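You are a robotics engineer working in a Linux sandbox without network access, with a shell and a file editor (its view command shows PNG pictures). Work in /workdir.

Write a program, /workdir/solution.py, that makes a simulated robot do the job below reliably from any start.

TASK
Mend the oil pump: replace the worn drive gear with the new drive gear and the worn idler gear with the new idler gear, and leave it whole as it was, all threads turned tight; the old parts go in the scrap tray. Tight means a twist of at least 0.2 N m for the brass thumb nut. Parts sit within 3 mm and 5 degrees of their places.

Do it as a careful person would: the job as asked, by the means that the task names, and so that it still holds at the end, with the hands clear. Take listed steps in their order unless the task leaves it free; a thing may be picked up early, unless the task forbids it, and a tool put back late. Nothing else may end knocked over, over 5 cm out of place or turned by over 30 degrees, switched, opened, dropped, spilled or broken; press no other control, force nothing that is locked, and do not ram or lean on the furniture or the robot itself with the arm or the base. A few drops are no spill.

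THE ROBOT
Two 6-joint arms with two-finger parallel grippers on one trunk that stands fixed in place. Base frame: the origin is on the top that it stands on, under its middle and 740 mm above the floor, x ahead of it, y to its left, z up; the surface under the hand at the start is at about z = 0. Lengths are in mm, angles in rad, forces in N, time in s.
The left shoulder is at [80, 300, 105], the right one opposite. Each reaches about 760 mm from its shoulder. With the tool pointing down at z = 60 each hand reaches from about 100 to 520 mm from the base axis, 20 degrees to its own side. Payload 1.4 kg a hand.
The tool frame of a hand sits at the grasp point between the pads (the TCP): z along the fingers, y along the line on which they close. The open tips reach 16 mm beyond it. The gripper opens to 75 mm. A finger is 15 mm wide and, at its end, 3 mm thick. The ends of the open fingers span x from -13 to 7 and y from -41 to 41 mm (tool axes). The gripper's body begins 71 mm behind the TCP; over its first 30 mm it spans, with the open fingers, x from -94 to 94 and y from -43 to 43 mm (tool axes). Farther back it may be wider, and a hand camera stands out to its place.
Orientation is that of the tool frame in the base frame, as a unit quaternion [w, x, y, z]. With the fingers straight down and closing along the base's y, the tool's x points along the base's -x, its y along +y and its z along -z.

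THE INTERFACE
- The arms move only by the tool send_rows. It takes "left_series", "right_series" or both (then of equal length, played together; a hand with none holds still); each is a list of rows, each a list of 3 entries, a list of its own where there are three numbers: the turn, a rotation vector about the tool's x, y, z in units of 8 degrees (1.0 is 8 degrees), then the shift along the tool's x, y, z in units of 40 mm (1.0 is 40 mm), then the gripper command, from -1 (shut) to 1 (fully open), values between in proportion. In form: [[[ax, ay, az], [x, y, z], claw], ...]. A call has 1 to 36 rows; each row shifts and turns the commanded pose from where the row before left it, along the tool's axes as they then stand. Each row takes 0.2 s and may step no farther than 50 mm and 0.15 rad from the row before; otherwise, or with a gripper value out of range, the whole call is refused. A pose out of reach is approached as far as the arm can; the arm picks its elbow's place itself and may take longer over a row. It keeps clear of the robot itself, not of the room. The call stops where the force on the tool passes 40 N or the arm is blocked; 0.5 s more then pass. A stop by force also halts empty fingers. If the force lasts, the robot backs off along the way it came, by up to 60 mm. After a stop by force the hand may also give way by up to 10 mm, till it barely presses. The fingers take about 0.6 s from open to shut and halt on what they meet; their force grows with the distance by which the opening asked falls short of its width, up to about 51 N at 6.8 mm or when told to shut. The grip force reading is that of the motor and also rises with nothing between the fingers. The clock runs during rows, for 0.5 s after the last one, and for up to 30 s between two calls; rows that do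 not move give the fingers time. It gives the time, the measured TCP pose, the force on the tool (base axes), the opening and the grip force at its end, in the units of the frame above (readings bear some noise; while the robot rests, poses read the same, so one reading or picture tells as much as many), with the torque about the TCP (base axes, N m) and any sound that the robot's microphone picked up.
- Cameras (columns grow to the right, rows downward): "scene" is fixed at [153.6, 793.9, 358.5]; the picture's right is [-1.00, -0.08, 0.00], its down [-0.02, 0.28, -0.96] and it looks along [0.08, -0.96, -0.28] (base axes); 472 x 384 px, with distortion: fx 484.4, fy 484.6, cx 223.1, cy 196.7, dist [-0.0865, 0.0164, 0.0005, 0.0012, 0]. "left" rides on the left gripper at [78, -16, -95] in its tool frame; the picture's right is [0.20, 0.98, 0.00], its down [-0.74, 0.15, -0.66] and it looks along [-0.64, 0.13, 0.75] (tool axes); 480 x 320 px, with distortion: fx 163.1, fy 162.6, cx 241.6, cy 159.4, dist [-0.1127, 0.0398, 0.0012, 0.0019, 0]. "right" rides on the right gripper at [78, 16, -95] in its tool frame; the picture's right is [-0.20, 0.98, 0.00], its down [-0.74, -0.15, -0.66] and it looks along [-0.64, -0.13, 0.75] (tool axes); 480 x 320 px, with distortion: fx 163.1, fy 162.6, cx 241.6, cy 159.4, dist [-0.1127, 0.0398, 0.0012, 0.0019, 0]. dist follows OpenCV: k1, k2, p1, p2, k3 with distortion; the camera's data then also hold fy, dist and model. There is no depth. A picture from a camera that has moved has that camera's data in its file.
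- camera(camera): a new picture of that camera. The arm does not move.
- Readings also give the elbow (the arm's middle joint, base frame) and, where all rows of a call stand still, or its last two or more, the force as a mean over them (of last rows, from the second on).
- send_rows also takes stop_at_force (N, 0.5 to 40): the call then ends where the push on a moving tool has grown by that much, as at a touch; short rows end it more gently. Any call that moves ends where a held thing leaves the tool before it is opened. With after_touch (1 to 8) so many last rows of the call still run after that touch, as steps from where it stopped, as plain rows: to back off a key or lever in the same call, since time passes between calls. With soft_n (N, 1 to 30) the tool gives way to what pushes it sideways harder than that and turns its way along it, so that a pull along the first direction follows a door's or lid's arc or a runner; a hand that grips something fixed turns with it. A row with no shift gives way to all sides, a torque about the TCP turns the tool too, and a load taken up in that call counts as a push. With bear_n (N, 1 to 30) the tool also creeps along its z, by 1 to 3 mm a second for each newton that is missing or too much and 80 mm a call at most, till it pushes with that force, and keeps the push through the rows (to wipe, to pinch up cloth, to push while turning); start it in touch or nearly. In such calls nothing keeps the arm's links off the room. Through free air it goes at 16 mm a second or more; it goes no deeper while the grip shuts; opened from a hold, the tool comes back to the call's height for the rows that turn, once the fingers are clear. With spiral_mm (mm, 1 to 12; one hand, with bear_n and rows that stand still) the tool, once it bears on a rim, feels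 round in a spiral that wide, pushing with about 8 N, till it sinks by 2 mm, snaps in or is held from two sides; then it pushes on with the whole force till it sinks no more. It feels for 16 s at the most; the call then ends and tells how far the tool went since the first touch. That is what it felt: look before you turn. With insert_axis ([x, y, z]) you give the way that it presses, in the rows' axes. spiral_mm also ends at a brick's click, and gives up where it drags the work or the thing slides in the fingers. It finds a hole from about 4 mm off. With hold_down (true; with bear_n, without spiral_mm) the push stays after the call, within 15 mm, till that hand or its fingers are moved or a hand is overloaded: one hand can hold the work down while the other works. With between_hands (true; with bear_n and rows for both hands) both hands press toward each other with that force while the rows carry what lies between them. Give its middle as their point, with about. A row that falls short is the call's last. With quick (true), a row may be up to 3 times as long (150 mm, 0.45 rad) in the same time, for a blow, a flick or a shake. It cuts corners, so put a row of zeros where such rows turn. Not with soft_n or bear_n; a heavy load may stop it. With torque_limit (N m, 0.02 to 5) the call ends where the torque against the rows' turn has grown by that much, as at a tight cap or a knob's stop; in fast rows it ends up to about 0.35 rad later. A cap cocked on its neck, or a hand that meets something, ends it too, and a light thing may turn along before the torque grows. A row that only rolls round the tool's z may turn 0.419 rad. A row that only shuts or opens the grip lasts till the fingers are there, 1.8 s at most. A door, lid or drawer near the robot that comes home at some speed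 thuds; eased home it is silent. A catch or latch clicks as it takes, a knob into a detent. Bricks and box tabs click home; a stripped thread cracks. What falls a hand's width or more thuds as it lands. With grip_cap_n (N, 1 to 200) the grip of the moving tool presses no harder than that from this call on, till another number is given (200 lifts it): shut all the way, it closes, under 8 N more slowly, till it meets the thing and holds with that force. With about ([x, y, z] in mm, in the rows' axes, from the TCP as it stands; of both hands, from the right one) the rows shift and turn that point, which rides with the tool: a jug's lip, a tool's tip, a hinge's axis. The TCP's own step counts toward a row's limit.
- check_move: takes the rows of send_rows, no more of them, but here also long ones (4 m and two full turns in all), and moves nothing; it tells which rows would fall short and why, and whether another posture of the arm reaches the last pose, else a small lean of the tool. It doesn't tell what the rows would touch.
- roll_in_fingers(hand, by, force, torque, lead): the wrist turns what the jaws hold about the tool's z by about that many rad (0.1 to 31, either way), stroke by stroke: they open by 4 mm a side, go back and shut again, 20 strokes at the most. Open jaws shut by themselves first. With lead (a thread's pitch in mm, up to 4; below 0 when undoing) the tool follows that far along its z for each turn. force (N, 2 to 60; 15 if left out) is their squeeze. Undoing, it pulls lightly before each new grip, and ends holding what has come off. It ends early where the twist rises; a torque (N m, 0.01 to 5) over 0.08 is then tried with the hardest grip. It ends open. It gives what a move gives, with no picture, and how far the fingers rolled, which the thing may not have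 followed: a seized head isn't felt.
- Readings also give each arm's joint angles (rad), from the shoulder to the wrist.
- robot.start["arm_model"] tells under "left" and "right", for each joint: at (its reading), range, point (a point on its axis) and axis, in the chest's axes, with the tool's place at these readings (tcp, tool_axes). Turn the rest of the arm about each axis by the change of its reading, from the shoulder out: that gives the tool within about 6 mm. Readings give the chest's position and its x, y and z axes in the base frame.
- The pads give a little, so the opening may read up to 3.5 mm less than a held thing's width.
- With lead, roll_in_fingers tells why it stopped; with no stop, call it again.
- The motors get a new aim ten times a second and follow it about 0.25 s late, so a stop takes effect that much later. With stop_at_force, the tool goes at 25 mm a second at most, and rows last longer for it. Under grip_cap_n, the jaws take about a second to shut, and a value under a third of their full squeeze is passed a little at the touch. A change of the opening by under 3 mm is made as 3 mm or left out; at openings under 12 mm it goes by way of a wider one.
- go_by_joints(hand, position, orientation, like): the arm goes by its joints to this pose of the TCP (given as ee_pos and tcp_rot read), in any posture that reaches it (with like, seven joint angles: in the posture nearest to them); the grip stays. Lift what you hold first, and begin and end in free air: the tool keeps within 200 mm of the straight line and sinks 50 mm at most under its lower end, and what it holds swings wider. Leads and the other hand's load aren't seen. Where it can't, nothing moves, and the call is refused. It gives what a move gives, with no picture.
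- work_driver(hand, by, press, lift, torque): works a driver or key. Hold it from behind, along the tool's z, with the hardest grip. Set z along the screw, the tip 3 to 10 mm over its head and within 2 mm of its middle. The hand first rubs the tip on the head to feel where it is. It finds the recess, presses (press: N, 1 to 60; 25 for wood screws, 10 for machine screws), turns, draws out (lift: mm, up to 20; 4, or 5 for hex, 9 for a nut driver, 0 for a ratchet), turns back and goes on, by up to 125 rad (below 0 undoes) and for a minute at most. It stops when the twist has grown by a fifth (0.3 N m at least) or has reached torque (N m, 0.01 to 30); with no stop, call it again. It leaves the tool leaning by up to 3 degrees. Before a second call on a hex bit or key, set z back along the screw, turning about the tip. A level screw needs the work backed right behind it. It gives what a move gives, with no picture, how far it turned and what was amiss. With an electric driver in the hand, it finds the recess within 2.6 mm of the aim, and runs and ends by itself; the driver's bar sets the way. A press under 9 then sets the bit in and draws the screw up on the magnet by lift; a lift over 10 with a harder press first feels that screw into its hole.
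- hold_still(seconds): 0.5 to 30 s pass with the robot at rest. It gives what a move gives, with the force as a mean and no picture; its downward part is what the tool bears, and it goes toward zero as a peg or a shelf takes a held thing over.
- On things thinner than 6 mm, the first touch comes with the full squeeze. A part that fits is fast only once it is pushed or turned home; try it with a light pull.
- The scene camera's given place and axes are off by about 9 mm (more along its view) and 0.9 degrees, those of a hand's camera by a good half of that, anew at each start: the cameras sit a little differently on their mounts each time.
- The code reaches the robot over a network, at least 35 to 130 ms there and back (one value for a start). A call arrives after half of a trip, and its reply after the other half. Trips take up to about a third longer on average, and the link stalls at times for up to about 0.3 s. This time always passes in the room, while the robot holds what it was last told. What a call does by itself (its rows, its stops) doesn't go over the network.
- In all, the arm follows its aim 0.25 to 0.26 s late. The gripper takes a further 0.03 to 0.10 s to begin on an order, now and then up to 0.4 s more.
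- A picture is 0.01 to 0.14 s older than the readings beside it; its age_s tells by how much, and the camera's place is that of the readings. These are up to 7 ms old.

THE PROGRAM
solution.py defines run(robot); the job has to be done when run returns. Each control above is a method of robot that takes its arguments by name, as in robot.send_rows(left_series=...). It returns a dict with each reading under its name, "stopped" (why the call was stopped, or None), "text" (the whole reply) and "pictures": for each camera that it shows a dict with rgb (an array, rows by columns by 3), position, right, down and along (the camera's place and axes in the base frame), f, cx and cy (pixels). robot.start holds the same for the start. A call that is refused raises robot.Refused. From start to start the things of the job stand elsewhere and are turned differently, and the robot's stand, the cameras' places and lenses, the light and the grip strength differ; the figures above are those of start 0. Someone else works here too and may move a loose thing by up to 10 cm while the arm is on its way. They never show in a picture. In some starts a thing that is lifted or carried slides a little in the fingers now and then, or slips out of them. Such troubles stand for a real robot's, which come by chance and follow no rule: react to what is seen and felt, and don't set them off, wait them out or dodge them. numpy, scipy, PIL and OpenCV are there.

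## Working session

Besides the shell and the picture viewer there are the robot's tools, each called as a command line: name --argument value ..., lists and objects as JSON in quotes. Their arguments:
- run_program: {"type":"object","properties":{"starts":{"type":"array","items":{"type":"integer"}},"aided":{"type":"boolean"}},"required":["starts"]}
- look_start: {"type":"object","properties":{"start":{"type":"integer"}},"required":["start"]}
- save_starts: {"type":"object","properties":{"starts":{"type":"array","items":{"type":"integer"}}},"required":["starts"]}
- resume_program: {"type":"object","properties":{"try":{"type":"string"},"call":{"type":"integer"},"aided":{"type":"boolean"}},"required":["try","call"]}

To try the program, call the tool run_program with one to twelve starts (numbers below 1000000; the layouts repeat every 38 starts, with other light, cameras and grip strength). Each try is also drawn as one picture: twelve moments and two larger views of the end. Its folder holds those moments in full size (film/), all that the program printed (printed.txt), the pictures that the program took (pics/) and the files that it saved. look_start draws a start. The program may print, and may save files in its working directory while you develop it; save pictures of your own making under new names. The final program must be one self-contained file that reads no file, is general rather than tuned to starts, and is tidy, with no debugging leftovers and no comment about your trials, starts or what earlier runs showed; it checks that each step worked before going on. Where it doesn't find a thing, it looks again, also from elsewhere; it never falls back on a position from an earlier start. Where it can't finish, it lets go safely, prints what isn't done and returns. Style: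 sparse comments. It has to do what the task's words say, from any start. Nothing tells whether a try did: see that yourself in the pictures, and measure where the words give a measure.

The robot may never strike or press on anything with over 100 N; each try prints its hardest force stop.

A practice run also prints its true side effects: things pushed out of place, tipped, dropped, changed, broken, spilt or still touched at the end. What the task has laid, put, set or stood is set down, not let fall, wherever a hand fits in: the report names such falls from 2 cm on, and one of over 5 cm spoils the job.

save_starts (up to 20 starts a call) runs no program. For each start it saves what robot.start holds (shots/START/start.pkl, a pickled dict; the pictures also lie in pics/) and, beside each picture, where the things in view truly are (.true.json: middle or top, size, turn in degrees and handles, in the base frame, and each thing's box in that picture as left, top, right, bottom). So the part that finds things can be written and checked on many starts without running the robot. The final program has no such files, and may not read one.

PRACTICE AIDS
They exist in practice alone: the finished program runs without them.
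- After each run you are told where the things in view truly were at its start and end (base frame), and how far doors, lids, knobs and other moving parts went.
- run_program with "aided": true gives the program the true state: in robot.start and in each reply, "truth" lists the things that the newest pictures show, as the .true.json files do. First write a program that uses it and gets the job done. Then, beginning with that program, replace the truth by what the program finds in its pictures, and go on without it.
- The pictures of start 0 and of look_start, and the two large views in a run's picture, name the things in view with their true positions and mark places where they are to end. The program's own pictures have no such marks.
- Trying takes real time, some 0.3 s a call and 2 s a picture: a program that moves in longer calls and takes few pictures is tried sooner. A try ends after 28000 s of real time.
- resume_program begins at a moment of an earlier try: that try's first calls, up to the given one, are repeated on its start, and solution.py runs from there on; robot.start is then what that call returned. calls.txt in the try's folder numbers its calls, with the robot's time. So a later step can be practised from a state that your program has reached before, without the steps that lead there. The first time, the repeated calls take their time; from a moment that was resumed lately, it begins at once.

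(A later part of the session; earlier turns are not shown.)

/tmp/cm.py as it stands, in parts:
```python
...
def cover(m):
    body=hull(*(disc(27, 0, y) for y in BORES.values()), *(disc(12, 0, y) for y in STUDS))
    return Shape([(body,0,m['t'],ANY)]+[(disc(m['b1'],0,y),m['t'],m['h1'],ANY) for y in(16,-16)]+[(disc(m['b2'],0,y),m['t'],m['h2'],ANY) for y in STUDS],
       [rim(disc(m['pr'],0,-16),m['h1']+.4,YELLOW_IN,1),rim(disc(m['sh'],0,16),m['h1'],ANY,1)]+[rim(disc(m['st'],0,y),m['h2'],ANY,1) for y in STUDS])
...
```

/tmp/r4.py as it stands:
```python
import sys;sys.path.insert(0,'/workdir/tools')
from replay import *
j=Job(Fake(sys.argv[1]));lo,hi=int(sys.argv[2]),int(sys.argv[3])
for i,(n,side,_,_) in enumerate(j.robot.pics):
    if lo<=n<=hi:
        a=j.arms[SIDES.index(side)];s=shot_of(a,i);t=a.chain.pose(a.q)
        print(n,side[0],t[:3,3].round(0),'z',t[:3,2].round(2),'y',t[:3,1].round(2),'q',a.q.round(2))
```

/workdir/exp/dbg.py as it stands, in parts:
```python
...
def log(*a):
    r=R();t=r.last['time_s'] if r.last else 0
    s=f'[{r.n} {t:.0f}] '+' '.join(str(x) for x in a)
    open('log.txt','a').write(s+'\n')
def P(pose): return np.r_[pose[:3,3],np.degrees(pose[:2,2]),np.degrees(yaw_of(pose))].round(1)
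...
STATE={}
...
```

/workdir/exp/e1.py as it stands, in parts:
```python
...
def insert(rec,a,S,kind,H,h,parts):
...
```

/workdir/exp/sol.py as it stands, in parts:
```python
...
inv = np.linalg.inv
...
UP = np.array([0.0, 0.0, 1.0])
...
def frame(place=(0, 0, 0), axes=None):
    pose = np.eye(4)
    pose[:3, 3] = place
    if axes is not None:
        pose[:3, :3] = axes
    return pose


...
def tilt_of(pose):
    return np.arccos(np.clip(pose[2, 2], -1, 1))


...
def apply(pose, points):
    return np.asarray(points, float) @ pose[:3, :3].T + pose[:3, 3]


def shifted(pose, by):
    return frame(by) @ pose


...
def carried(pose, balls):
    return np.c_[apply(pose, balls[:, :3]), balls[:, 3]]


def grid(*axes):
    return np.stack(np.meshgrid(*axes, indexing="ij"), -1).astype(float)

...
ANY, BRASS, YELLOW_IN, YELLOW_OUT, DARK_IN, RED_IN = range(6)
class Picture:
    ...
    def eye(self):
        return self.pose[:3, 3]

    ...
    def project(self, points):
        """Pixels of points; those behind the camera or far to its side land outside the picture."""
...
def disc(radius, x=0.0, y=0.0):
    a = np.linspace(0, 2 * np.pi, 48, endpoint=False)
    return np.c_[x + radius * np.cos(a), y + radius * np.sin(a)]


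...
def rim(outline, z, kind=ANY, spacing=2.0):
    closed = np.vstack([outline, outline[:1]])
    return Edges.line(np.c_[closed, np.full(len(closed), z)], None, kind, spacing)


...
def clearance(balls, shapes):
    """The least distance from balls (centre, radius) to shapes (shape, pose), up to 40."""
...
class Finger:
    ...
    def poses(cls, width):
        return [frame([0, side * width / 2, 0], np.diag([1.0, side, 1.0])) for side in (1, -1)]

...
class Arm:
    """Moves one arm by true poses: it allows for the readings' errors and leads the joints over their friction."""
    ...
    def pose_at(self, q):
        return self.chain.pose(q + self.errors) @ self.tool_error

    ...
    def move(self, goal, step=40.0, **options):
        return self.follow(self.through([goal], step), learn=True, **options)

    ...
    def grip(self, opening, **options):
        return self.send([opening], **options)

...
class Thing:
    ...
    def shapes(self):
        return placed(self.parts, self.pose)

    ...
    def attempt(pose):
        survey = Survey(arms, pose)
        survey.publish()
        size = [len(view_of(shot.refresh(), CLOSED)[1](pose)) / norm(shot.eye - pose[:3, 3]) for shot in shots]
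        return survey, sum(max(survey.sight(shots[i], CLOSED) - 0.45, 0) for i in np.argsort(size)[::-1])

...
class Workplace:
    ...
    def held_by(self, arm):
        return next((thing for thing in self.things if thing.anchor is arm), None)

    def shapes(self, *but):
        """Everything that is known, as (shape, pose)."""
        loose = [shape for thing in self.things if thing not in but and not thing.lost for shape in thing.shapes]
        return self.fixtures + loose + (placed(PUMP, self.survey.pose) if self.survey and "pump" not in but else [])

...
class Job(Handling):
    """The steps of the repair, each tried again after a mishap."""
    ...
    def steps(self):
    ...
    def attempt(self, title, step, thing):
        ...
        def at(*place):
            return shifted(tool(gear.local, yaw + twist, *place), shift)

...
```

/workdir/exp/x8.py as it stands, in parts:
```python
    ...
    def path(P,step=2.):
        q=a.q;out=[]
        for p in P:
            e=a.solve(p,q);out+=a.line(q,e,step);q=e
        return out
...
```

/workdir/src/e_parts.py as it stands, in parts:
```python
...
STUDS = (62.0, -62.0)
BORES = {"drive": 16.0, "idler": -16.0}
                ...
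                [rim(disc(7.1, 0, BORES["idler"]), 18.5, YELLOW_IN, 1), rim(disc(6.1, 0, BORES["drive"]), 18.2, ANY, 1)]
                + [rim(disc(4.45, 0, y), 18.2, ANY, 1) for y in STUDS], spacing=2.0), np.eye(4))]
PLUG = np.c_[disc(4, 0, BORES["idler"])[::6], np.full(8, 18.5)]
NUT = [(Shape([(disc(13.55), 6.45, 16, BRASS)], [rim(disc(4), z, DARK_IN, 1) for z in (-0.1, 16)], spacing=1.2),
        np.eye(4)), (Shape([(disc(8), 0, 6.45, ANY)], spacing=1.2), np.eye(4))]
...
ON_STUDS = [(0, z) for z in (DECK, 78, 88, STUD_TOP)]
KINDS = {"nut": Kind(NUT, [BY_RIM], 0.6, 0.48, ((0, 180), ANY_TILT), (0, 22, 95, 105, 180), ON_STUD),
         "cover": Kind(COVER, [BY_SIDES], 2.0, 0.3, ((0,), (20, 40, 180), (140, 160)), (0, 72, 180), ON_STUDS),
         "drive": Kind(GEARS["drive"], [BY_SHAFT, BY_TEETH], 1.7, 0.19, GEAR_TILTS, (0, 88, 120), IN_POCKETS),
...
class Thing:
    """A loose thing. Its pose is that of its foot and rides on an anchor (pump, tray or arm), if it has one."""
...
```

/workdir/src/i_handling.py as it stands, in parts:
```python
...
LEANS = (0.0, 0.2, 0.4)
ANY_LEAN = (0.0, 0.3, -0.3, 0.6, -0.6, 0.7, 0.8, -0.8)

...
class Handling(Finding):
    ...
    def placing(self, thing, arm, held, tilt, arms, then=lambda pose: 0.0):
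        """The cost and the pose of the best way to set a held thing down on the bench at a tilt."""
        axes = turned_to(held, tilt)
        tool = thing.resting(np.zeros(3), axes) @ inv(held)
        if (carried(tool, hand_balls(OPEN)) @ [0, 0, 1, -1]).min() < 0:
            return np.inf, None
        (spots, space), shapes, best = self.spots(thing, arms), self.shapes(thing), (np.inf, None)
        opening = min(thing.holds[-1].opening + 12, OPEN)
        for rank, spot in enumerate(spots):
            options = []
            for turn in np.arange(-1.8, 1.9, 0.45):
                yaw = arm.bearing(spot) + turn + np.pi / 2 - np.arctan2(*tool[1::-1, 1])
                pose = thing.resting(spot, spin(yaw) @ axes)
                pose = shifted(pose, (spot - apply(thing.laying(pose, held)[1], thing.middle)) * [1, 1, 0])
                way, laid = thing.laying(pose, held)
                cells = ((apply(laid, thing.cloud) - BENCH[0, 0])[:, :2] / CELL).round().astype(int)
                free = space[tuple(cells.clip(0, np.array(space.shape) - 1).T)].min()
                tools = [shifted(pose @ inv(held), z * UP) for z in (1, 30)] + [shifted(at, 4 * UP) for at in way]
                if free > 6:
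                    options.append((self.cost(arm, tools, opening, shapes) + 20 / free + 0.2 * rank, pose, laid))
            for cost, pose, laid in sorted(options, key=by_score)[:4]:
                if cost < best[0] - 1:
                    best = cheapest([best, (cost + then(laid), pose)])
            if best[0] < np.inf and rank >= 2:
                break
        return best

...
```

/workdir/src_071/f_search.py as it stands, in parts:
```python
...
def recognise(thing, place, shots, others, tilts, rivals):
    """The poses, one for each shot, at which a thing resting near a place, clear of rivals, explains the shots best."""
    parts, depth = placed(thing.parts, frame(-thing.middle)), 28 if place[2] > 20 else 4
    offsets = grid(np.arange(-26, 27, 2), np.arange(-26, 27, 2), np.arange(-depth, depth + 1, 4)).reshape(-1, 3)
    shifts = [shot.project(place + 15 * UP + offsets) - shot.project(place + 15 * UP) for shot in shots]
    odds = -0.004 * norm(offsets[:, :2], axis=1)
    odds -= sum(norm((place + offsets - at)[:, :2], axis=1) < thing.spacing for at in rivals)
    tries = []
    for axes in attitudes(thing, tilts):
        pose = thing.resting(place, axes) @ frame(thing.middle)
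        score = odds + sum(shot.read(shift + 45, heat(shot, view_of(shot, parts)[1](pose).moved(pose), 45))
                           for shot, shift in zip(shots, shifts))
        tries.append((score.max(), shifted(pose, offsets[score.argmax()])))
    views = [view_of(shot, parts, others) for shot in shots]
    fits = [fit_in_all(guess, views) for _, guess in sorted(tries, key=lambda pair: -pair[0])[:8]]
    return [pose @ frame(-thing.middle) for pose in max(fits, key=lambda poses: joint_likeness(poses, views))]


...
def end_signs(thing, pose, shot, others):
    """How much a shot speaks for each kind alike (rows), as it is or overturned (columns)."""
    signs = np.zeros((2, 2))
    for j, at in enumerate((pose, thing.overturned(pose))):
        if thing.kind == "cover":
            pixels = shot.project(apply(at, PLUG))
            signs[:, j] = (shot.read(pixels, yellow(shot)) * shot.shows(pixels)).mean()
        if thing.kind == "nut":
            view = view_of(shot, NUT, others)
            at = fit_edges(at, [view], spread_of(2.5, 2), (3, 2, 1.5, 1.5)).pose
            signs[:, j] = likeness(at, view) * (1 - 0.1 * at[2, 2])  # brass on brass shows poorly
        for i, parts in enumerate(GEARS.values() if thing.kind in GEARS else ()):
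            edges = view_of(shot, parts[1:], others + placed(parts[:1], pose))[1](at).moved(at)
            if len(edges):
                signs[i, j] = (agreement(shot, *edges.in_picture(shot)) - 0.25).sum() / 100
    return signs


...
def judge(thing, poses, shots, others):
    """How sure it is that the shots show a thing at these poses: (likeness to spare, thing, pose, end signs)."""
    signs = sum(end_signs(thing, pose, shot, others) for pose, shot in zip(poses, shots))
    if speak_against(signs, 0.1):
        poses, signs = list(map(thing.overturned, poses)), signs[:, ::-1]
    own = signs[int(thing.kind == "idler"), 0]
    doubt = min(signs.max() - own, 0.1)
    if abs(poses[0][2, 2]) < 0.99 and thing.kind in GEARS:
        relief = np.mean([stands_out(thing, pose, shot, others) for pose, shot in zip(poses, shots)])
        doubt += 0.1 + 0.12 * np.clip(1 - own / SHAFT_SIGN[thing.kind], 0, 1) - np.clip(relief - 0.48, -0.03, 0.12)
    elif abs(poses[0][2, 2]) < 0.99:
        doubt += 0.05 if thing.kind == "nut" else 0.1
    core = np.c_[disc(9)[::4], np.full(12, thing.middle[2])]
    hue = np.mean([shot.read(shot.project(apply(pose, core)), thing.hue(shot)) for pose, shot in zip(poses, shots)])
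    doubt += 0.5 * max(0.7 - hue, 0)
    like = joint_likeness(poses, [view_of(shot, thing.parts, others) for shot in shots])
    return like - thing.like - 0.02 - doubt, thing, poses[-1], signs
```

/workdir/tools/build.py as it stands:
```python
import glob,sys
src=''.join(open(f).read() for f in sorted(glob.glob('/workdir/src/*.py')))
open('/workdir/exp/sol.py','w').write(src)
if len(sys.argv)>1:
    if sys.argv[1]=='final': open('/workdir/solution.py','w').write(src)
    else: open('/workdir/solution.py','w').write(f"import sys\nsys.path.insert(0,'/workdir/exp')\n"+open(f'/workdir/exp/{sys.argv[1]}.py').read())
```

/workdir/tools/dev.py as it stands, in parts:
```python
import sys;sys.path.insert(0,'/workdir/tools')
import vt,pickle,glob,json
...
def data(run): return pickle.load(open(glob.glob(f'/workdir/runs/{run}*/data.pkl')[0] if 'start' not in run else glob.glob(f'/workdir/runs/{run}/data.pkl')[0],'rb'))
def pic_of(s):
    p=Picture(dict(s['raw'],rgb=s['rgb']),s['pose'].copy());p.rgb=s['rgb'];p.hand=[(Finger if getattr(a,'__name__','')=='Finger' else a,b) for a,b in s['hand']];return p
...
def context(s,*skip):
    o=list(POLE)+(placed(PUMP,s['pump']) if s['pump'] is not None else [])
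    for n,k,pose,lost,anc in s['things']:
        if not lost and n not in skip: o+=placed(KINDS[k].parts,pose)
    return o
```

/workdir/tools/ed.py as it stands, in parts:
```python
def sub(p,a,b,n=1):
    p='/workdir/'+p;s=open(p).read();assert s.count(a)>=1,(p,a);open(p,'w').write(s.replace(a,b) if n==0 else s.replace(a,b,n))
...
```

View /workdir/view/a.png

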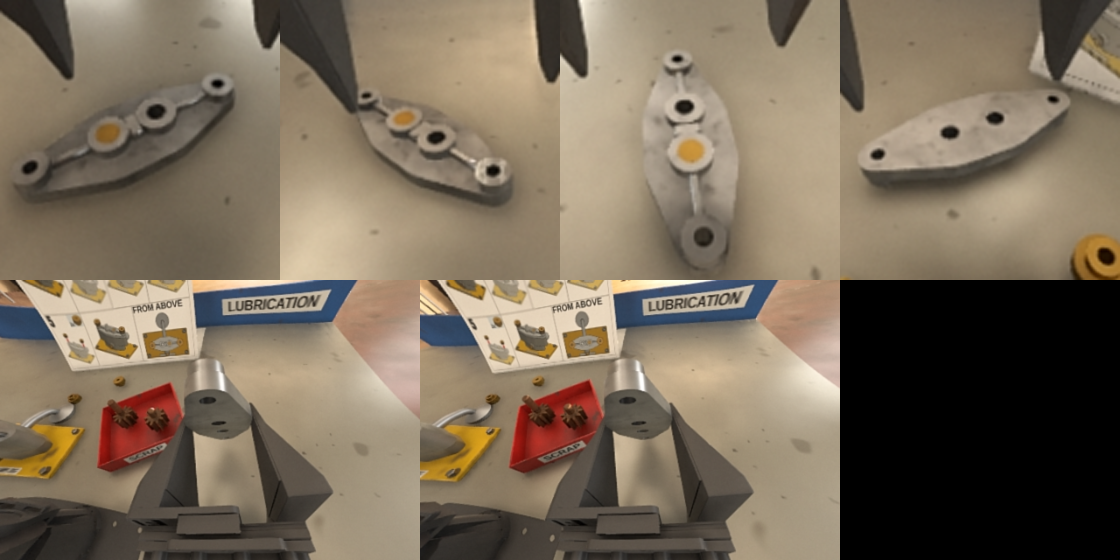

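```bash
cd /workdir && python3 - <<'EOF'
import sys;sys.path.insert(0,'/workdir/tools')
from ed import *
sub('src/e_parts.py','''                + [rim(disc(4.45, 0, y), 18.2, ANY, 1) for y in STUDS], spacing=2.0), np.eye(4))]
PLUG = np.c_[disc(4, 0, BORES["idler"])[::6], np.full(8, 18.5)]
''','''                + [rim(disc(4.45, 0, y), z, ANY, 1) for y in STUDS for z in (-0.1, 18.2)]
                + [rim(disc(5.8, 0, y), -0.1, DARK_IN, 1) for y in BORES.values()], spacing=2.0), np.eye(4))]
PLUG = disc(4, 0, BORES["idler"])[::6]
''')
sub('src/e_parts.py','(0, 72, 180), ON_STUDS','(0, 74, 180), ON_STUDS')
sub('src/f_search.py','''            pixels = shot.project(apply(at, PLUG))
''','''            pixels = shot.project(apply(at, np.c_[PLUG, np.full(len(PLUG), 18.5 * (at[2, 2] > 0))]))
''')
sub('src/f_search.py','''    core = np.c_[disc(9)''','''    if thing.kind == "cover":  # the plug shows only when it is the right way up
        doubt += 0.2 * abs((poses[0][2, 2] > 0) - own / len(shots))
    core = np.c_[disc(9)''')
sub('src/f_search.py','''    offsets = grid(np.arange(-26, 27, 2), np.arange(-26, 27, 2), np.arange(-depth, depth + 1, 4)).reshape(-1, 3)
''','''    steps = np.arange(-44, 45, 2) if thing.kind == "cover" else np.arange(-26, 27, 2)
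    offsets = grid(steps, steps, np.arange(-depth, depth + 1, 4)).reshape(-1, 3)
''')
sub('src/i_handling.py','ANY_LEAN = (0.0, 0.3, -0.3, 0.6, -0.6, 0.7, 0.8, -0.8)','ANY_LEAN = (0.0, 0.3, -0.3, 0.6, -0.6, 0.7, -0.7, 0.8, -0.8)')
sub('src/i_handling.py','''                tools = [shifted(pose @ inv(held), z * UP) for z in (1, 30)] + [shifted(at, 4 * UP) for at in way]
''','''                tools = [shifted(pose @ inv(held), z * UP) for z in (-14 if way else 1, 30)]
                tools += [shifted(at, 4 * UP) for at in way]
''')
EOF
grep -n "PLUG" src/*.py; python3 tools/build.py y_flip
cat > /tmp/s3.py <<'EOF'
import sys;sys.path.insert(0,'/workdir/tools')
from dev import *
import time
c=Thing('cover','cover',grey)
for run,cases in (('074_start1081',((6,[304,-440]),(24,[224,-600]),(32,[224,-600]),(51,[304,16]),(59,[300,8]),(77,[148,-504]))),('073_start1081',((24,[100,-552]),(74,[180,-600]),(93,[316,-516])))):
    S=data(run)['shots']
    for n,p in cases:
        shots=[pic_of(s) for s in S[n-2:n+1]];others=context(S[n],'cover')
        for tilts in ((0,),(180,)):
            t=time.time();poses=recognise(c,np.r_[p,0.],shots,others,tilts,[]);r=judge(c,poses,shots,others)
            print(run[:3],n,tilts,f'{r[0]:.2f}',apply(r[2],c.middle).round(0),round(np.degrees(tilt_of(r[2]))),r[3][0],f'{time.time()-t:.1f}s',end=' | ')
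        print()
EOF
python3 /tmp/s3.py
```

```text
src/e_parts.py:44:PLUG = disc(4, 0, BORES["idler"])[::6]
src/f_search.py:232:            pixels = shot.project(apply(at, np.c_[PLUG, np.full(len(PLUG), 18.5 * (at[2, 2] > 0))]))
074 6 (0,) -0.14 [ 344. -440.   12.] 3 [0. 0.] 1.5s | 074 6 (180,) 0.46 [ 344. -443.    7.] 178 [0.   0.04] 1.3s | 
074 24 (0,) 0.43 [ 238. -564.   11.] 2 [2.99 0.  ] 1.4s | 074 24 (180,) 0.02 [ 238. -563.    8.] 176 [2.91 0.  ] 1.3s | 
074 32 (0,) 0.42 [ 237. -564.   11.] 2 [2.99 0.  ] 1.5s | 074 32 (180,) 0.15 [ 236. -567.    4.] 179 [1.38 0.  ] 1.3s | 
074 51 (0,) -0.11 [332.   5.  11.] 2 [0. 0.] 1.6s | 074 51 (180,) 0.54 [329.   6.  11.] 179 [0. 0.] 1.4s | 
074 59 (0,) -0.16 [327.  -2.  16.] 1 [0. 0.] 1.5s | 074 59 (180,) 0.47 [326.  -3.   6.] 179 [0. 0.] 1.4s | 
074 77 (0,) 0.42 [ 138. -506.    9.] 3 [2.92 0.  ] 1.5s | 074 77 (180,) 0.19 [ 137. -507.    3.] 177 [2.18 0.  ] 1.3s | 
073 24 (0,) -0.12 [ 119. -571.   15.] 4 [0. 0.] 1.5s | 073 24 (180,) 0.51 [ 117. -570.   12.] 177 [0. 0.] 1.3s | 
073 74 (0,) -0.14 [ 143. -578.   14.] 2 [0. 0.] 1.5s | 073 74 (180,) 0.46 [ 141. -579.   11.] 177 [0.   0.04] 1.3s | 
073 93 (0,) 0.43 [ 308. -522.    9.] 2 [2.99 0.  ] 1.5s | 073 93 (180,) 0.07 [ 307. -523.    6.] 178 [2.57 0.  ] 1.4s | 
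```

```bash
cd /workdir/tools; (python3 mcf.py 1 15 > /tmp/f1.txt 2>&1 & python3 mcf.py 2 15 > /tmp/f2.txt 2>&1; wait); sed 's/ reach [0-9]* q \[[^]]*\]//g; s/cannot reach the cover/X/g' /tmp/f1.txt /tmp/f2.txt | cut -c1-200
```

```text
85 [ 435.5 -160.4] 71 True r54/0.8/0 ->74(way 31) r54/0.0/0
86 [ 113.8 -129.4] 45 True X r54/0.0/0 ->180(way 24) r54/-0.7/0 ->74(way 40) r54/0.0/0
77 [ 398.4 -160.8] 166 False X X X
85 [ 210.8 -160.2] -115 True r54/0.0/4 ->180(way 30) r54/-0.7/0 ->74(way 40) r54/0.0/0 ->0(way 40) r54/0.0/0
90 [276.2 240.1] -147 True l54/-0.7/0 ->74(way 17) l54/0.0/0
89 [ 354.9 -262.5] 88 True r54/0.7/0 ->74(way 23) r54/0.0/0
35 [ 343.8 -241.5] -31 True r54/0.7/0 ->74(way 28) r54/0.0/0
74 [ 128.2 -162.7] -90 True l54/0.8/0 ->74(way 19) l54/0.2/0
88 [ 437.8 -351.5] -130 True r54/0.7/0 ->74(way 18) r54/0.0/0
35 [ 128.7 -170.2] -20 True l54/0.7/7 ->74(way 24) l54/0.4/0
116 [ 212.2 -297.8] -161 True X r54/-0.3/0 ->180(way 20) r54/-0.7/0 ->74(way 40) r54/0.0/0 ->0(way 40)
86 [ 317.2 -491.9] 136 True r54/0.7/0 ->74(way 25) r54/0.0/0
78 [ 145.3 -347.4] -86 False X X X
74 [ 186.2 -208.9] -140 True l54/0.7/0 ->74(way 17) l54/0.2/0
58 [ 404.3 -259.8] -103 True r54/0.7/0 ->74(way 19) r54/0.0/0
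13 of 15 4s each
89 [ 414.4 -206. ] -114 True X X r54/-0.7/4 ->74(way 34) r54/0.0/0 ->0(way 40) r54/0.0/0
76 [ 405.4 -317.6] -112 True r54/-0.7/0 ->74(way 20) r54/0.0/0 ->0(way 40) r54/0.0/0
85 [ 456.8 -335.3] 53 True r54/0.7/0 ->74(way 33) r54/0.0/0
90 [410.3 181.9] 80 False X X X
83 [ 166.7 -452.2] 172 True X r54/0.7/0 ->74(way 25) r54/0.0/0
116 [ 339.6 -278.4] 105 True r54/-0.3/0 ->180(way 27) r54/-0.7/0 ->74(way 40) r54/0.0/0 ->0(way 40) r54/0.0/0
83 [  92.2 -483.8] -167 True r54/-0.7/0 ->74(way 17) r54/0.0/0
77 [ 410.8 -196. ] 81 True r54/-0.7/0 ->74(way 25) r54/0.0/0
87 [ 182.4 -192.9] -52 True r54/-0.7/7 ->74(way 29) r54/0.0/0
116 [ 220.7 -517.1] 117 True r54/0.7/0 ->74(way 26) r54/0.0/0
58 [ 318.5 -283.8] -168 True r54/0.8/4 ->74(way 19) r54/0.0/0
82 [191.9  -7.4] 178 True l54/0.3/7 ->180(way 39) l54/-0.7/0 ->74(way 40) r54/0.0/0
87 [ 159.6 -186.5] -48 True l54/0.7/0 ->74(way 29) l54/0.0/0 ->0(way 40) r54/0.0/0
116 [ 316.4 -179.5] -71 False X X X
80 [ 197. -222.] -32 True r54/0.0/0 ->180(way 17) r54/-0.7/0 ->74(way 40) r54/0.0/0
13 of 15 4s each
```

resume_program --try "071_start1081" --call 603 --aided true

```text
start 1081: the program ran to its end; ended at 1313 s after 115 calls; force stops 0; side effects: none; picture: runs/075_start1081/film.png
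truly, at the start (base frame, mm): new drive gear middle [3.0, 90.0, 34.0], turned -14.0 degrees; new idler gear middle [84.0, 72.0, 25.0], turned -159.0 degrees; pump cover middle [170.0, -100.0, 79.0], turned -90.0 degrees; brass thumb nut middle [170.0, -38.0, 95.0], turned -90.0 degrees; brass thumb nut middle [170.0, -162.0, 95.0], turned -90.0 degrees; worn drive gear middle [170.0, -84.0, 69.0], turned -90.0 degrees; scrap tray top [238.0, -338.0, 4.0], turned -60.0 degrees; leaflet middle [530.0, -186.0, 133.0], turned -86.0 degrees; scrap tray middle [238.0, -338.0, 15.0], turned -60.0 degrees
truly, at the end (base frame, mm): new drive gear middle [170.0, -84.0, 69.0], turned -53.0 degrees; pump cover middle [170.0, -100.0, 79.0], turned -90.0 degrees; brass thumb nut middle [300.0, -99.0, 8.0], turned 76.0 degrees; brass thumb nut middle [358.0, -210.0, 8.0], turned -40.0 degrees; worn drive gear middle [240.0, -307.0, 38.0], turned 153.0 degrees; worn idler gear middle [240.0, -373.0, 29.0], turned -141.0 degrees; scrap tray top [238.0, -338.0, 4.0], turned -60.0 degrees; scrap tray middle [238.0, -338.0, 15.0], turned -60.0 degrees; exhaust valve box middle [-90.0, -500.0, 14.0], turned -96.0 degrees; leaflet middle [530.0, -186.0, 133.0], turned -86.0 degrees
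The pump is mended.
```

```bash
cd /workdir && cut -c1-190 $(ls -d runs/07*_start1081 | tail -1)/log.txt | grep -v "choose cover None" | head -34
```

```text
[3 1111] STEP put the cover on
[24 1153]   judge #6 cover [ 304. -440.    0.] 1 1.4s spare -0.15 [0.34 0.31 0.45] [ 345. -439.   11.] tilt 3 [0. 0. 0. 0.]
[24 1153]   judge #6 cover [ 304. -440.    0.] 3 8.5s spare 0.49 [0.78 0.84 0.83] [ 345. -442.    7.] tilt 178 [0. 0. 0. 0.]
[24 1153]  FOUND [('cover', array([ 345., -442.,    7.]), 178, 'NoneType', 'T[340.0, -438.0] z0.0 y-165.0 t180')]
[24 1153]  choose cover ('right', 3.14, 0.7, 54, 0, 0, 0) 0.8s
[27 1172]   sight #7 cover 0.75 [ 344.9 -437.6   14.6   -1.    -1.7   14.7] d [ 0.   3.8 -1.9] T[340.0, -438.0] z0.0 y-165.0 t180
[30 1174]   sight #8 cover 0.73 [ 345.5 -436.8   14.9   -0.9   -1.4    6.6] d [0.6 0.9 0.3] T[340.0, -438.0] z0.0 y-165.0 t180
[34 1180]   sight #9 cover 0.73 [ 345.4 -437.    15.8   -0.8   -1.1   -0.2] d [-0.1 -0.3  0.9] T[340.0, -438.0] z0.0 y-165.0 t180
[35 1181]  closed cover 53.8 [-1.6  0.2  8.3]
[37 1184]   held #10 0.76 [-9.7  0.1  6. ] d [ 0.3  0.1 -0.5  0.  -0.2 -0.2] at [ 342.4 -434.6   55.3   -1.6   -0.5  -74.1] w 53.8 T[337.0, -435.0] z38.0 y-165.0 t179
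[37 1184]  put right (array([ 200.8, -598.1,   71.1,  -37.4,  -40.5,  -42.5]), 74)
[39 1191]   held #11 0.36 0.72 0.26 0.32 [-9.8 -0.1 10.1] d [-0.1 -0.2  4.1 -0.2  1.   0. ] at [ 197.3 -599.8  100.7  -37.8  -40.2  -43.1] w 53.8 T[185.0, -606.0] z24.0 y44.0 t77
[41 1194]   press [ 203.2 -600.2   74.   -36.   -40.9  -41. ] [-0.2  1.   3.1] T[190.0, -606.0] z0.0 y47.0 t74
[43 1196]   pivot start [ 206.5 -595.9   87.7  -34.9  -40.    49.3] [ 0.6  0.5 -1. ] 53.8 7.0 T[190.0, -606.0] z0.0 y47.0 t74
[46 1198]   pivot #13 True [ 1.6 -0.3  4.4 -0.9 -0.6  0.1] [-2.9  0.2  0.8] 54.1 T[204.0, -594.0] z0.0 y50.0 t67
[48 1200]   pivot #14 True [ 1.2 -1.3  5.1 -0.3  1.   0.8] [-2.8  0.3  1.4] 54.1 T[213.0, -584.0] z0.0 y48.0 t52
[50 1202]   pivot #15 True [ 0.2 -0.4 -1.4  0.2 -0.1  0.4] [ 2.9 -0.6 -1. ] 54.1 T[221.0, -574.0] z0.0 y48.0 t31
[52 1203]   pivot #16 True [-0.3 -1.  -1.6  0.2 -0.1 -0.1] [ 2.3  0.5 -1.9] 54.1 T[229.0, -566.0] z0.0 y48.0 t17
[54 1205]   pivot #17 True [-0.6  0.  -1.  -0.1 -0.2  0.1] [ 2.2 -0.8 -2. ] 54.1 T[232.0, -560.0] z0.0 y49.0 t5
[55 1206]  let go [ 246.9 -551.4    9.3  -34.8  -40.   -40.4] [ 2.5 -0.6 -1.3]
[79 1254]   judge #24 cover [ 224. -600.    0.] 1 1.4s spare 0.42 [0.79 0.74 0.71] [ 236. -566.   11.] tilt 2 [2.99 0.   2.99 0.  ]
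[79 1254]  FOUND [('cover', array([ 236., -566.,   11.]), 2, 'NoneType', 'T[233.0, -559.0] z0.0 y49.0 t0')]
[79 1254]  choose cover ('right', 0.0, 0.0, 54, 0, 0, 0) 0.0s
[82 1259]   sight #25 cover 0.70 [ 236.3 -563.2   -0.2    1.5    1.9  138.9] d [ 0.6  2.8 -1. ] T[233.0, -559.0] z0.0 y49.0 t0
[85 1262]   sight #26 cover 0.70 [ 236.2 -563.3   -0.2    1.6    2.   138.8] d [-0.2 -0.  -0. ] T[233.0, -559.0] z0.0 y49.0 t0
[87 1264]   sight #27 cover 0.69 [ 236.2 -562.8    0.2    1.6    2.2  138.8] d [0.1 0.5 0.5] T[233.0, -559.0] z0.0 y49.0 t0
[88 1266]  closed cover 53.4 [ 0.5  0.  -0.3]
[90 1268]   held #28 0.72 [ 0.4 -0.  18.5] d [ 0.9 -0.1  0.3  0.2  0.1 -0.1] at [ 237.4 -563.5   34.6    1.9    2.   138.8] w 53.4 T[234.0, -561.0] z34.0 y49.0 t0
[93 1278]   pump #29 0.88 [ 1.2 -2.1 -0.8 -0.4 -0.1 -0.3]
[93 1278]   held #29 0.71 [ 0.5 -0.  18.4] d [ 0.1 -0.  -0.1  0.1  0.1  0. ] at [ 171.6 -103.5  123.2    0.8    0.2    0. ] w 53.4 T[168.0, -99.0] z122.0 y-90.0 t1
[96 1281]   pump #30 0.92 [ 0.2  0.  -0.1 -0.  -0.   0.1]
[96 1281]   held #30 0.70 [ 0.5 -0.1 18.4] d [-0.  -0.   0.   0.1 -0.  -0. ] at [ 172.3 -102.4  111.2    0.     0.    -0.1] w 53.4 T[169.0, -98.0] z110.0 y-90.0 t1
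[106 1295]    press [ 2.4  0.3 20.8 -0.7 -0.3 -0.2] [-0.6  1.6 -0.9]
[106 1295]   press [ 174.8 -103.6   89.8   -0.7   -0.3    0. ] [-0.6  1.6 -0.9] T[170.0, -100.0] z90.0 y-90.0 t1
```

```bash
cd /workdir && awk '{print $4}' runs/071_start1076/calls.txt | sort | uniq -c; python3 /tmp/r4.py 071_start1076 380 2000 | cut -c1-52 | awk '{printf "%s | ", $0} NR%3==0 {print ""}' | sed 's/\. / /g; s/  */ /g' | head -70
```

```text
    176 camera
    757 check_move
     84 go_by_joints
    621 send_rows
383 r [ 96 -487 109.] z [ 0.22 -0.05 -0.98] y [0 | 386 r [ 113 -518 107.] z [ 0.01 0.04 -1 ] y [ | 397 r [ 106 -494 68.] z [ 0.56 -0.15 -0.82] y [- | 
400 r [ 112 -493 47.] z [ 0.56 -0.15 -0.82] y [- | 403 r [ 119 -496 22.] z [ 0.54 -0.18 -0.82] y [- | 406 r [ 105 -491 61.] z [ 0.52 -0.17 -0.83] y [- | 
409 r [ 296 -307 75.] z [ 0.7 -0.38 -0.6 ] y [ | 415 r [ 308 -307 88.] z [ 0.75 -0.39 -0.54] y [0 | 421 r [ 313 -306 97.] z [-0.04 0.01 -1 ] y [ | 
424 r [ 312 -306 74.] z [-0.03 0.01 -1 ] y [ | 429 r [ 311 -305 49.] z [-0.03 0.01 -1 ] y [ | 432 r [ 310 -305 84.] z [-0.03 0.01 -1 ] y [ | 
434 r [174 -91 166.] z [ 0.01 -0.03 -1 ] y [-0.9 | 437 r [177 -88 139.] z [-0.03 -0.08 -1 ] y [-0.9 | 439 r [176 -88 128.] z [-0.04 -0.18 -0.98] y [-0.9 | 
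454 r [177 -86 129.] z [-0.04 -0.18 -0.98] y [-0.9 | 465 r [178 -86 129.] z [-0.03 -0.18 -0.98] y [-0.9 | 475 r [179 -87 130.] z [-0.04 -0.18 -0.98] y [-0.9 | 
488 r [178 -86 130.] z [-0.02 -0.19 -0.98] y [-0.9 | 497 r [175 -92 95.] z [-0.03 -0.13 -0.99] y [-0.9 | 526 r [110 -88 97.] z [ 0.18 -0.04 -0.98] y [ 0.0 | 
531 r [ 78 -109 149.] z [ 0.21 0.1 -0.97] y [- | 536 r [ 127 -134 149.] z [-0.04 0.22 -0.97] y [- | 539 r [ 184 -106 148.] z [-0.12 0 -0.99] y [ | 
543 r [132 -87 148.] z [ 0.01 -0.03 -1 ] y [-0.2 | 547 r [ 12 -162 108.] z [ 0.23 0.08 -0.97] y [- | 552 r [ 101 -162 108.] z [-0.23 0.04 -0.97] y [- | 
555 r [ -12 -147 110.] z [ 0.13 -0.01 -0.99] y [ | 812 r [ 67 -125 151.] z [-0.02 -0.01 -1 ] y [- | 817 r [ 87 -187 148.] z [-0.19 0.09 -0.98] y [- | 
821 r [ 17 -182 147.] z [ 0.16 0.17 -0.97] y [- | 824 r [ 114 -145 150.] z [-0.12 -0.03 -0.99] y [- | 827 r [ 4 -175 108.] z [ 0.23 0.09 -0.97] y [- | 
832 r [ 93 -167 108.] z [-0.23 0.03 -0.97] y [- | 835 r [ -19 -161 109.] z [ 0.14 -0.01 -0.99] y [ | 1321 r [ 44 -150 73.] z [-0.02 -0.04 -1 ] y [ | 
1324 r [ 47 -149 52.] z [-0.01 -0.03 -1 ] y [ | 1326 r [ 47 -149 27.] z [-0.01 -0.03 -1 ] y [ | 1330 r [ 47 -150 70.] z [-0.01 -0.03 -1 ] y [ | 
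1332 r [276 -34 65.] z [-0.03 0.01 -1 ] y [-0 | 1340 r [246 -68 150.] z [ 0.14 0.17 -0.98] y [-0 | 1343 r [229 -18 146.] z [ 0.21 -0.1 -0.97] y [ 0 | 
1346 r [299 -76 146.] z [-0.15 0.17 -0.97] y [-0 | 1349 r [234 -54 149.] z [ 0.2 0.1 -0.97] y [-0 | 1352 r [241 -57 106.] z [ 0.2 0.09 -0.98] y [-0 | 
1355 r [287 -87 107.] z [-0.05 0.2 -0.98] y [-0 | 1358 r [248 -4 108.] z [ 0.17 -0.19 -0.97] y [ 0 | 1362 r [ 82 -90 110.] z [ 0.02 0.21 -0.98] y [-0 | 
1365 r [130 -63 109.] z [-0.22 0.07 -0.97] y [-0 | 1368 r [114 -34 108.] z [-0.02 -0.04 -1 ] y [-0 | 1371 r [ 262 -196 109.] z [ 0.19 0.09 -0.98] y [ | 
1374 r [ 269 -140 107.] z [ 0.16 -0.18 -0.97] y [ | 1377 r [ 294 -217 109.] z [ 0.05 0.22 -0.98] y [ | 1380 r [ 47 -129 109.] z [ 0.19 0.12 -0.97] y [ | 
1385 r [ 116 -137 108.] z [-0.16 0.15 -0.98] y [ | 1389 r [ 112 -102 108.] z [-0.02 -0.01 -1 ] y [ | 1392 r [ 258 -208 109.] z [ 0.21 -0.03 -0.98] y [ | 
1395 r [ 285 -254 106.] z [ 0.05 0.2 -0.98] y [ | 1398 r [ 293 -163 108.] z [ 0.05 -0.25 -0.97] y [ | 1401 r [ 90 -98 109.] z [ 0.21 0.08 -0.97] y [-0 | 
1404 r [120 -50 110.] z [ 0 -0.05 -1 ] y [-0 | 1408 r [122 -75 108.] z [-0.01 -0.02 -1 ] y [ 0 | 1413 l [131 126 116.] z [ 0.27 -0.05 -0.96] y [0.2 | 
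1417 l [193 166 117.] z [-0.02 -0.23 -0.97] y [ 0 | 1420 l [204 138 113.] z [ 0.01 0.03 -1 ] y [-0 | 1423 l [258 12 70.] z [ 0.22 -0.59 -0.78] y [0.9 | 
1426 l [266 -2 49.] z [ 0.21 -0.6 -0.77] y [0.9 | 1430 l [271 -14 29.] z [ 0.22 -0.61 -0.77] y [0.9 | 1433 l [270 -10 69.] z [ 0.21 -0.6 -0.77] y [0.9 | 
1435 l [287 210 81.] z [-0.15 -0.74 -0.66] y [-0 | 1442 l [285 208 83.] z [-0.15 -0.78 -0.61] y [-0 | 1449 l [282 210 103.] z [ 0.3 -0.25 -0.92] y [0.7 | 
1452 l [293 209 79.] z [ 0.29 -0.25 -0.92] y [0.7 | 1456 l [296 205 54.] z [ 0.3 -0.25 -0.92] y [0.7 | 1459 l [288 212 90.] z [ 0.3 -0.25 -0.92] y [0.7 | 
1461 l [ 167 -118 167.] z [ 0.09 -0.37 -0.93] y [ | 1464 l [ 174 -120 146.] z [ 0.09 -0.39 -0.92] y [ | 1466 l [ 175 -121 131.] z [ 0.08 -0.29 -0.95] y [ | 
1475 l [ 171 -124 98.] z [ 0.09 -0.4 -0.91] y [ | 1482 r [ 408 -395 60.] z [-0.02 0.01 -1 ] y [ | 1485 r [ 411 -396 40.] z [-0.02 0.01 -1 ] y [ | 
1491 r [ 409 -397 17.] z [-0.02 0.01 -1 ] y [ | 1494 r [ 411 -397 50.] z [-0.02 0.01 -1 ] y [ | 1496 r [ 173 -109 143.] z [-0.02 -0.04 -1 ] y [ | 
1499 r [ 176 -105 132.] z [-0.02 -0.02 -1 ] y [ | 1510 r [ 175 -107 131.] z [-0.02 -0.02 -1 ] y [ | 1513 r [ 272 -179 60.] z [-0.03 -0.04 -1 ] y [ | 
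1516 r [ 274 -176 37.] z [-0.03 -0.03 -1 ] y [ | 1526 r [ 274 -176 15.] z [-0.02 -0.04 -1 ] y [ | 1529 r [ 273 -176 51.] z [-0.03 -0.04 -1 ] y [ | 
1531 r [175 -44 144.] z [-0.18 -0.01 -0.98] y [-0 | 1534 r [175 -44 134.] z [-0.19 -0.01 -0.98] y [-0 | 1550 r [173 -45 136.] z [-0.19 -0.01 -0.98] y [-0 | 
1567 r [177 -47 135.] z [-0.19 -0.01 -0.98] y [-0 | 1623 r [ 260 -252 57.] z [-0.04 -0.02 -1 ] y [ | 1626 r [ 263 -252 35.] z [-0.04 -0.02 -1 ] y [ | 
1636 r [ 262 -252 16.] z [-0.04 -0.02 -1 ] y [ | 1639 r [ 263 -251 50.] z [-0.03 -0.02 -1 ] y [ | 1641 r [ 173 -170 137.] z [-0.02 -0.03 -1 ] y [ | 
1644 r [ 175 -169 126.] z [-0.01 -0.03 -1 ] y [ | 1693 r [ 169 -153 167.] z [ 0.01 0.21 -0.98] y [ | 1696 r [ 128 -120 168.] z [ 0.22 0.02 -0.98] y [ | 
1699 r [ 189 -150 167.] z [-0.08 0.2 -0.98] y [ | 
```

View /workdir/runs/071_start1076/film.png

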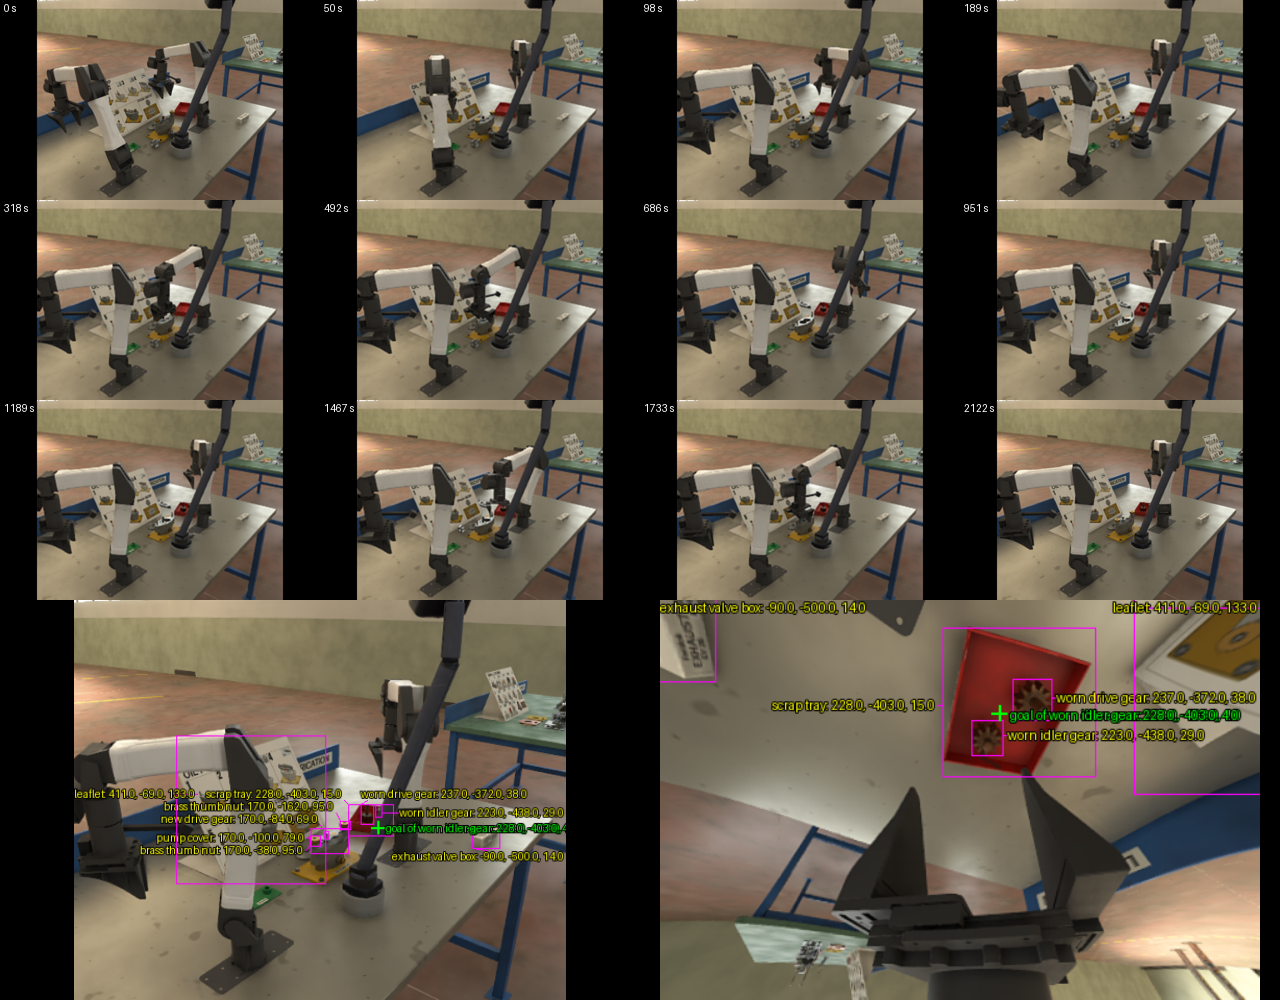

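```bash
cd /workdir && cat exp/y_drop.py; cat exp/y_boss.py; ls runs | grep -v "start10[0-9][0-9]" | tail -30 | tr '\n' ' '; grep -h "slipped" runs/0[4-7]*/printed.txt | sort | uniq -c | sort -rn
```

```text
from dbg import *
Job.TRIES=9
DROPS={}
rng=np.random.default_rng()
o_lift=Handling.lift
def lift(j,arm,thing,height):
    """Test bed: lets a lifted thing fall once per step."""
    from_pump=thing.anchor is j.survey
    o_lift(j,arm,thing,height)
    key=STATE['k']
    if key in DROPS or thing.tilted or rng.random()>(0.3 if thing.kind=='cover' and not from_pump else 0.8): return
    DROPS[key]=1
    a=rng.uniform(0,6.28);r=rng.uniform(0,45) if from_pump else rng.uniform(0,30)
    z=(rng.uniform(108,118) if from_pump else rng.uniform(60,100))-thing.pose[2,3]
    up=shifted(arm.pose,max(z,0)*UP);side=np.array([np.cos(a),np.sin(a),0])
    arm.move(up,20)
    path=arm.through([shifted(up,side*r)],15);last=arm.through([shifted(up,side*(r+20))],10,path[-1])
    arm.opening=0.0
    arm.follow(path,ease=False)
    arm.opening=min(thing.hold.width+20,75)
    arm.follow(last,ease=False)
    arm.move(shifted(arm.pose,25*UP),20)
    arm.grip(0.0)
    log('DROP',thing.name,P(thing.pose))
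    j.must(arm,True)
Handling.lift=lift
@guarded
def run(rec): go(rec)
from dbg import *
om=Thing.manners
def manners(t,hold,leeway):
    if t.kind=='cover': return [(BY_BOSS,0,0,0)]
    return om(t,hold,leeway)
Thing.manners=manners
@guarded
def run(rec):
    j=rec.restore('069_start1062',8);j.leaflet=[];STATE['job']=j;STATE['k']=7
    steps=[('move the cover',j.improve,j.cover),j.steps()[8]];j.steps=lambda:steps
    Job.__getstate__=lambda s:{k:v for k,v in s.__dict__.items() if k!='steps'}
    j.work()
041_start32 041_start33 041_start36 042_start34 042_start35 042_start37 042_start58 042_start67 042_start70 042_start74 043_start0 044_start70 045_start76 045_start77 045_start78 045_start81 045_start84 045_start85 045_start86 045_start88 046_start116 046_start79 046_start80 046_start82 046_start83 046_start87 046_start89 046_start90 046_start91 046_start92      14 Trying to unscrew a thumb nut: the thumb nut slipped out
     14 Trying to screw a thumb nut tight: the thumb nut slipped out
     11 Trying to take the cover off: the cover slipped out
     11 Trying to fit the new drive gear: the new drive gear slipped out
      9 Trying to scrap the worn drive gear: the worn drive gear slipped out
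      9 Trying to fit the new idler gear: the new idler gear slipped out
      8 Trying to scrap the worn idler gear: the worn idler gear slipped out
      2 Trying to put the cover on: the cover slipped out
```

```bash
cd /workdir && cat > exp/y_cover.py <<'EOF'
from dbg import *
Job.TRIES=7
rng=np.random.default_rng();DUE=[]
o_follow=Arm.follow
def follow(a,path,learn=False,**k):
    """Test bed: lets the carried cover fall somewhere on its way across."""
    j=STATE['job'];t=j.held_by(a)
    if not(DUE and t is j.cover and sys._getframe(1).f_code.co_name=='cross' and len(path)>5): return o_follow(a,path,learn,**k)
    DUE.pop();near=[i for i,q in enumerate(path[:-2]) if i and clearance(carried(a.pose_at(q)@t.local@frame(-60*UP),t.dots),j.shapes(t))<25]
    i=rng.choice(near) if near else rng.integers(1,len(path)-2)
    o_follow(a,path[:i]+[path[i],64.0,path[i+1]],ease=False);a.move(shifted(a.pose,15*UP),20);a.grip(0.0);log('DROP',P(t.pose));return True
Arm.follow=follow
@guarded
def run(rec):
    j=Job(rec);STATE['job']=j;S=j.steps()
    for s in S[:3]: j.attempt(*s)
    for n in range(9):
        DUE[:]=[1]
        if not j.attempt(*(S[8] if j.cover.anchor is not j.survey else S[3])): break
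    print('rounds',n+1)
EOF
python3 tools/build.py y_cover
```

```text
(no output)
```

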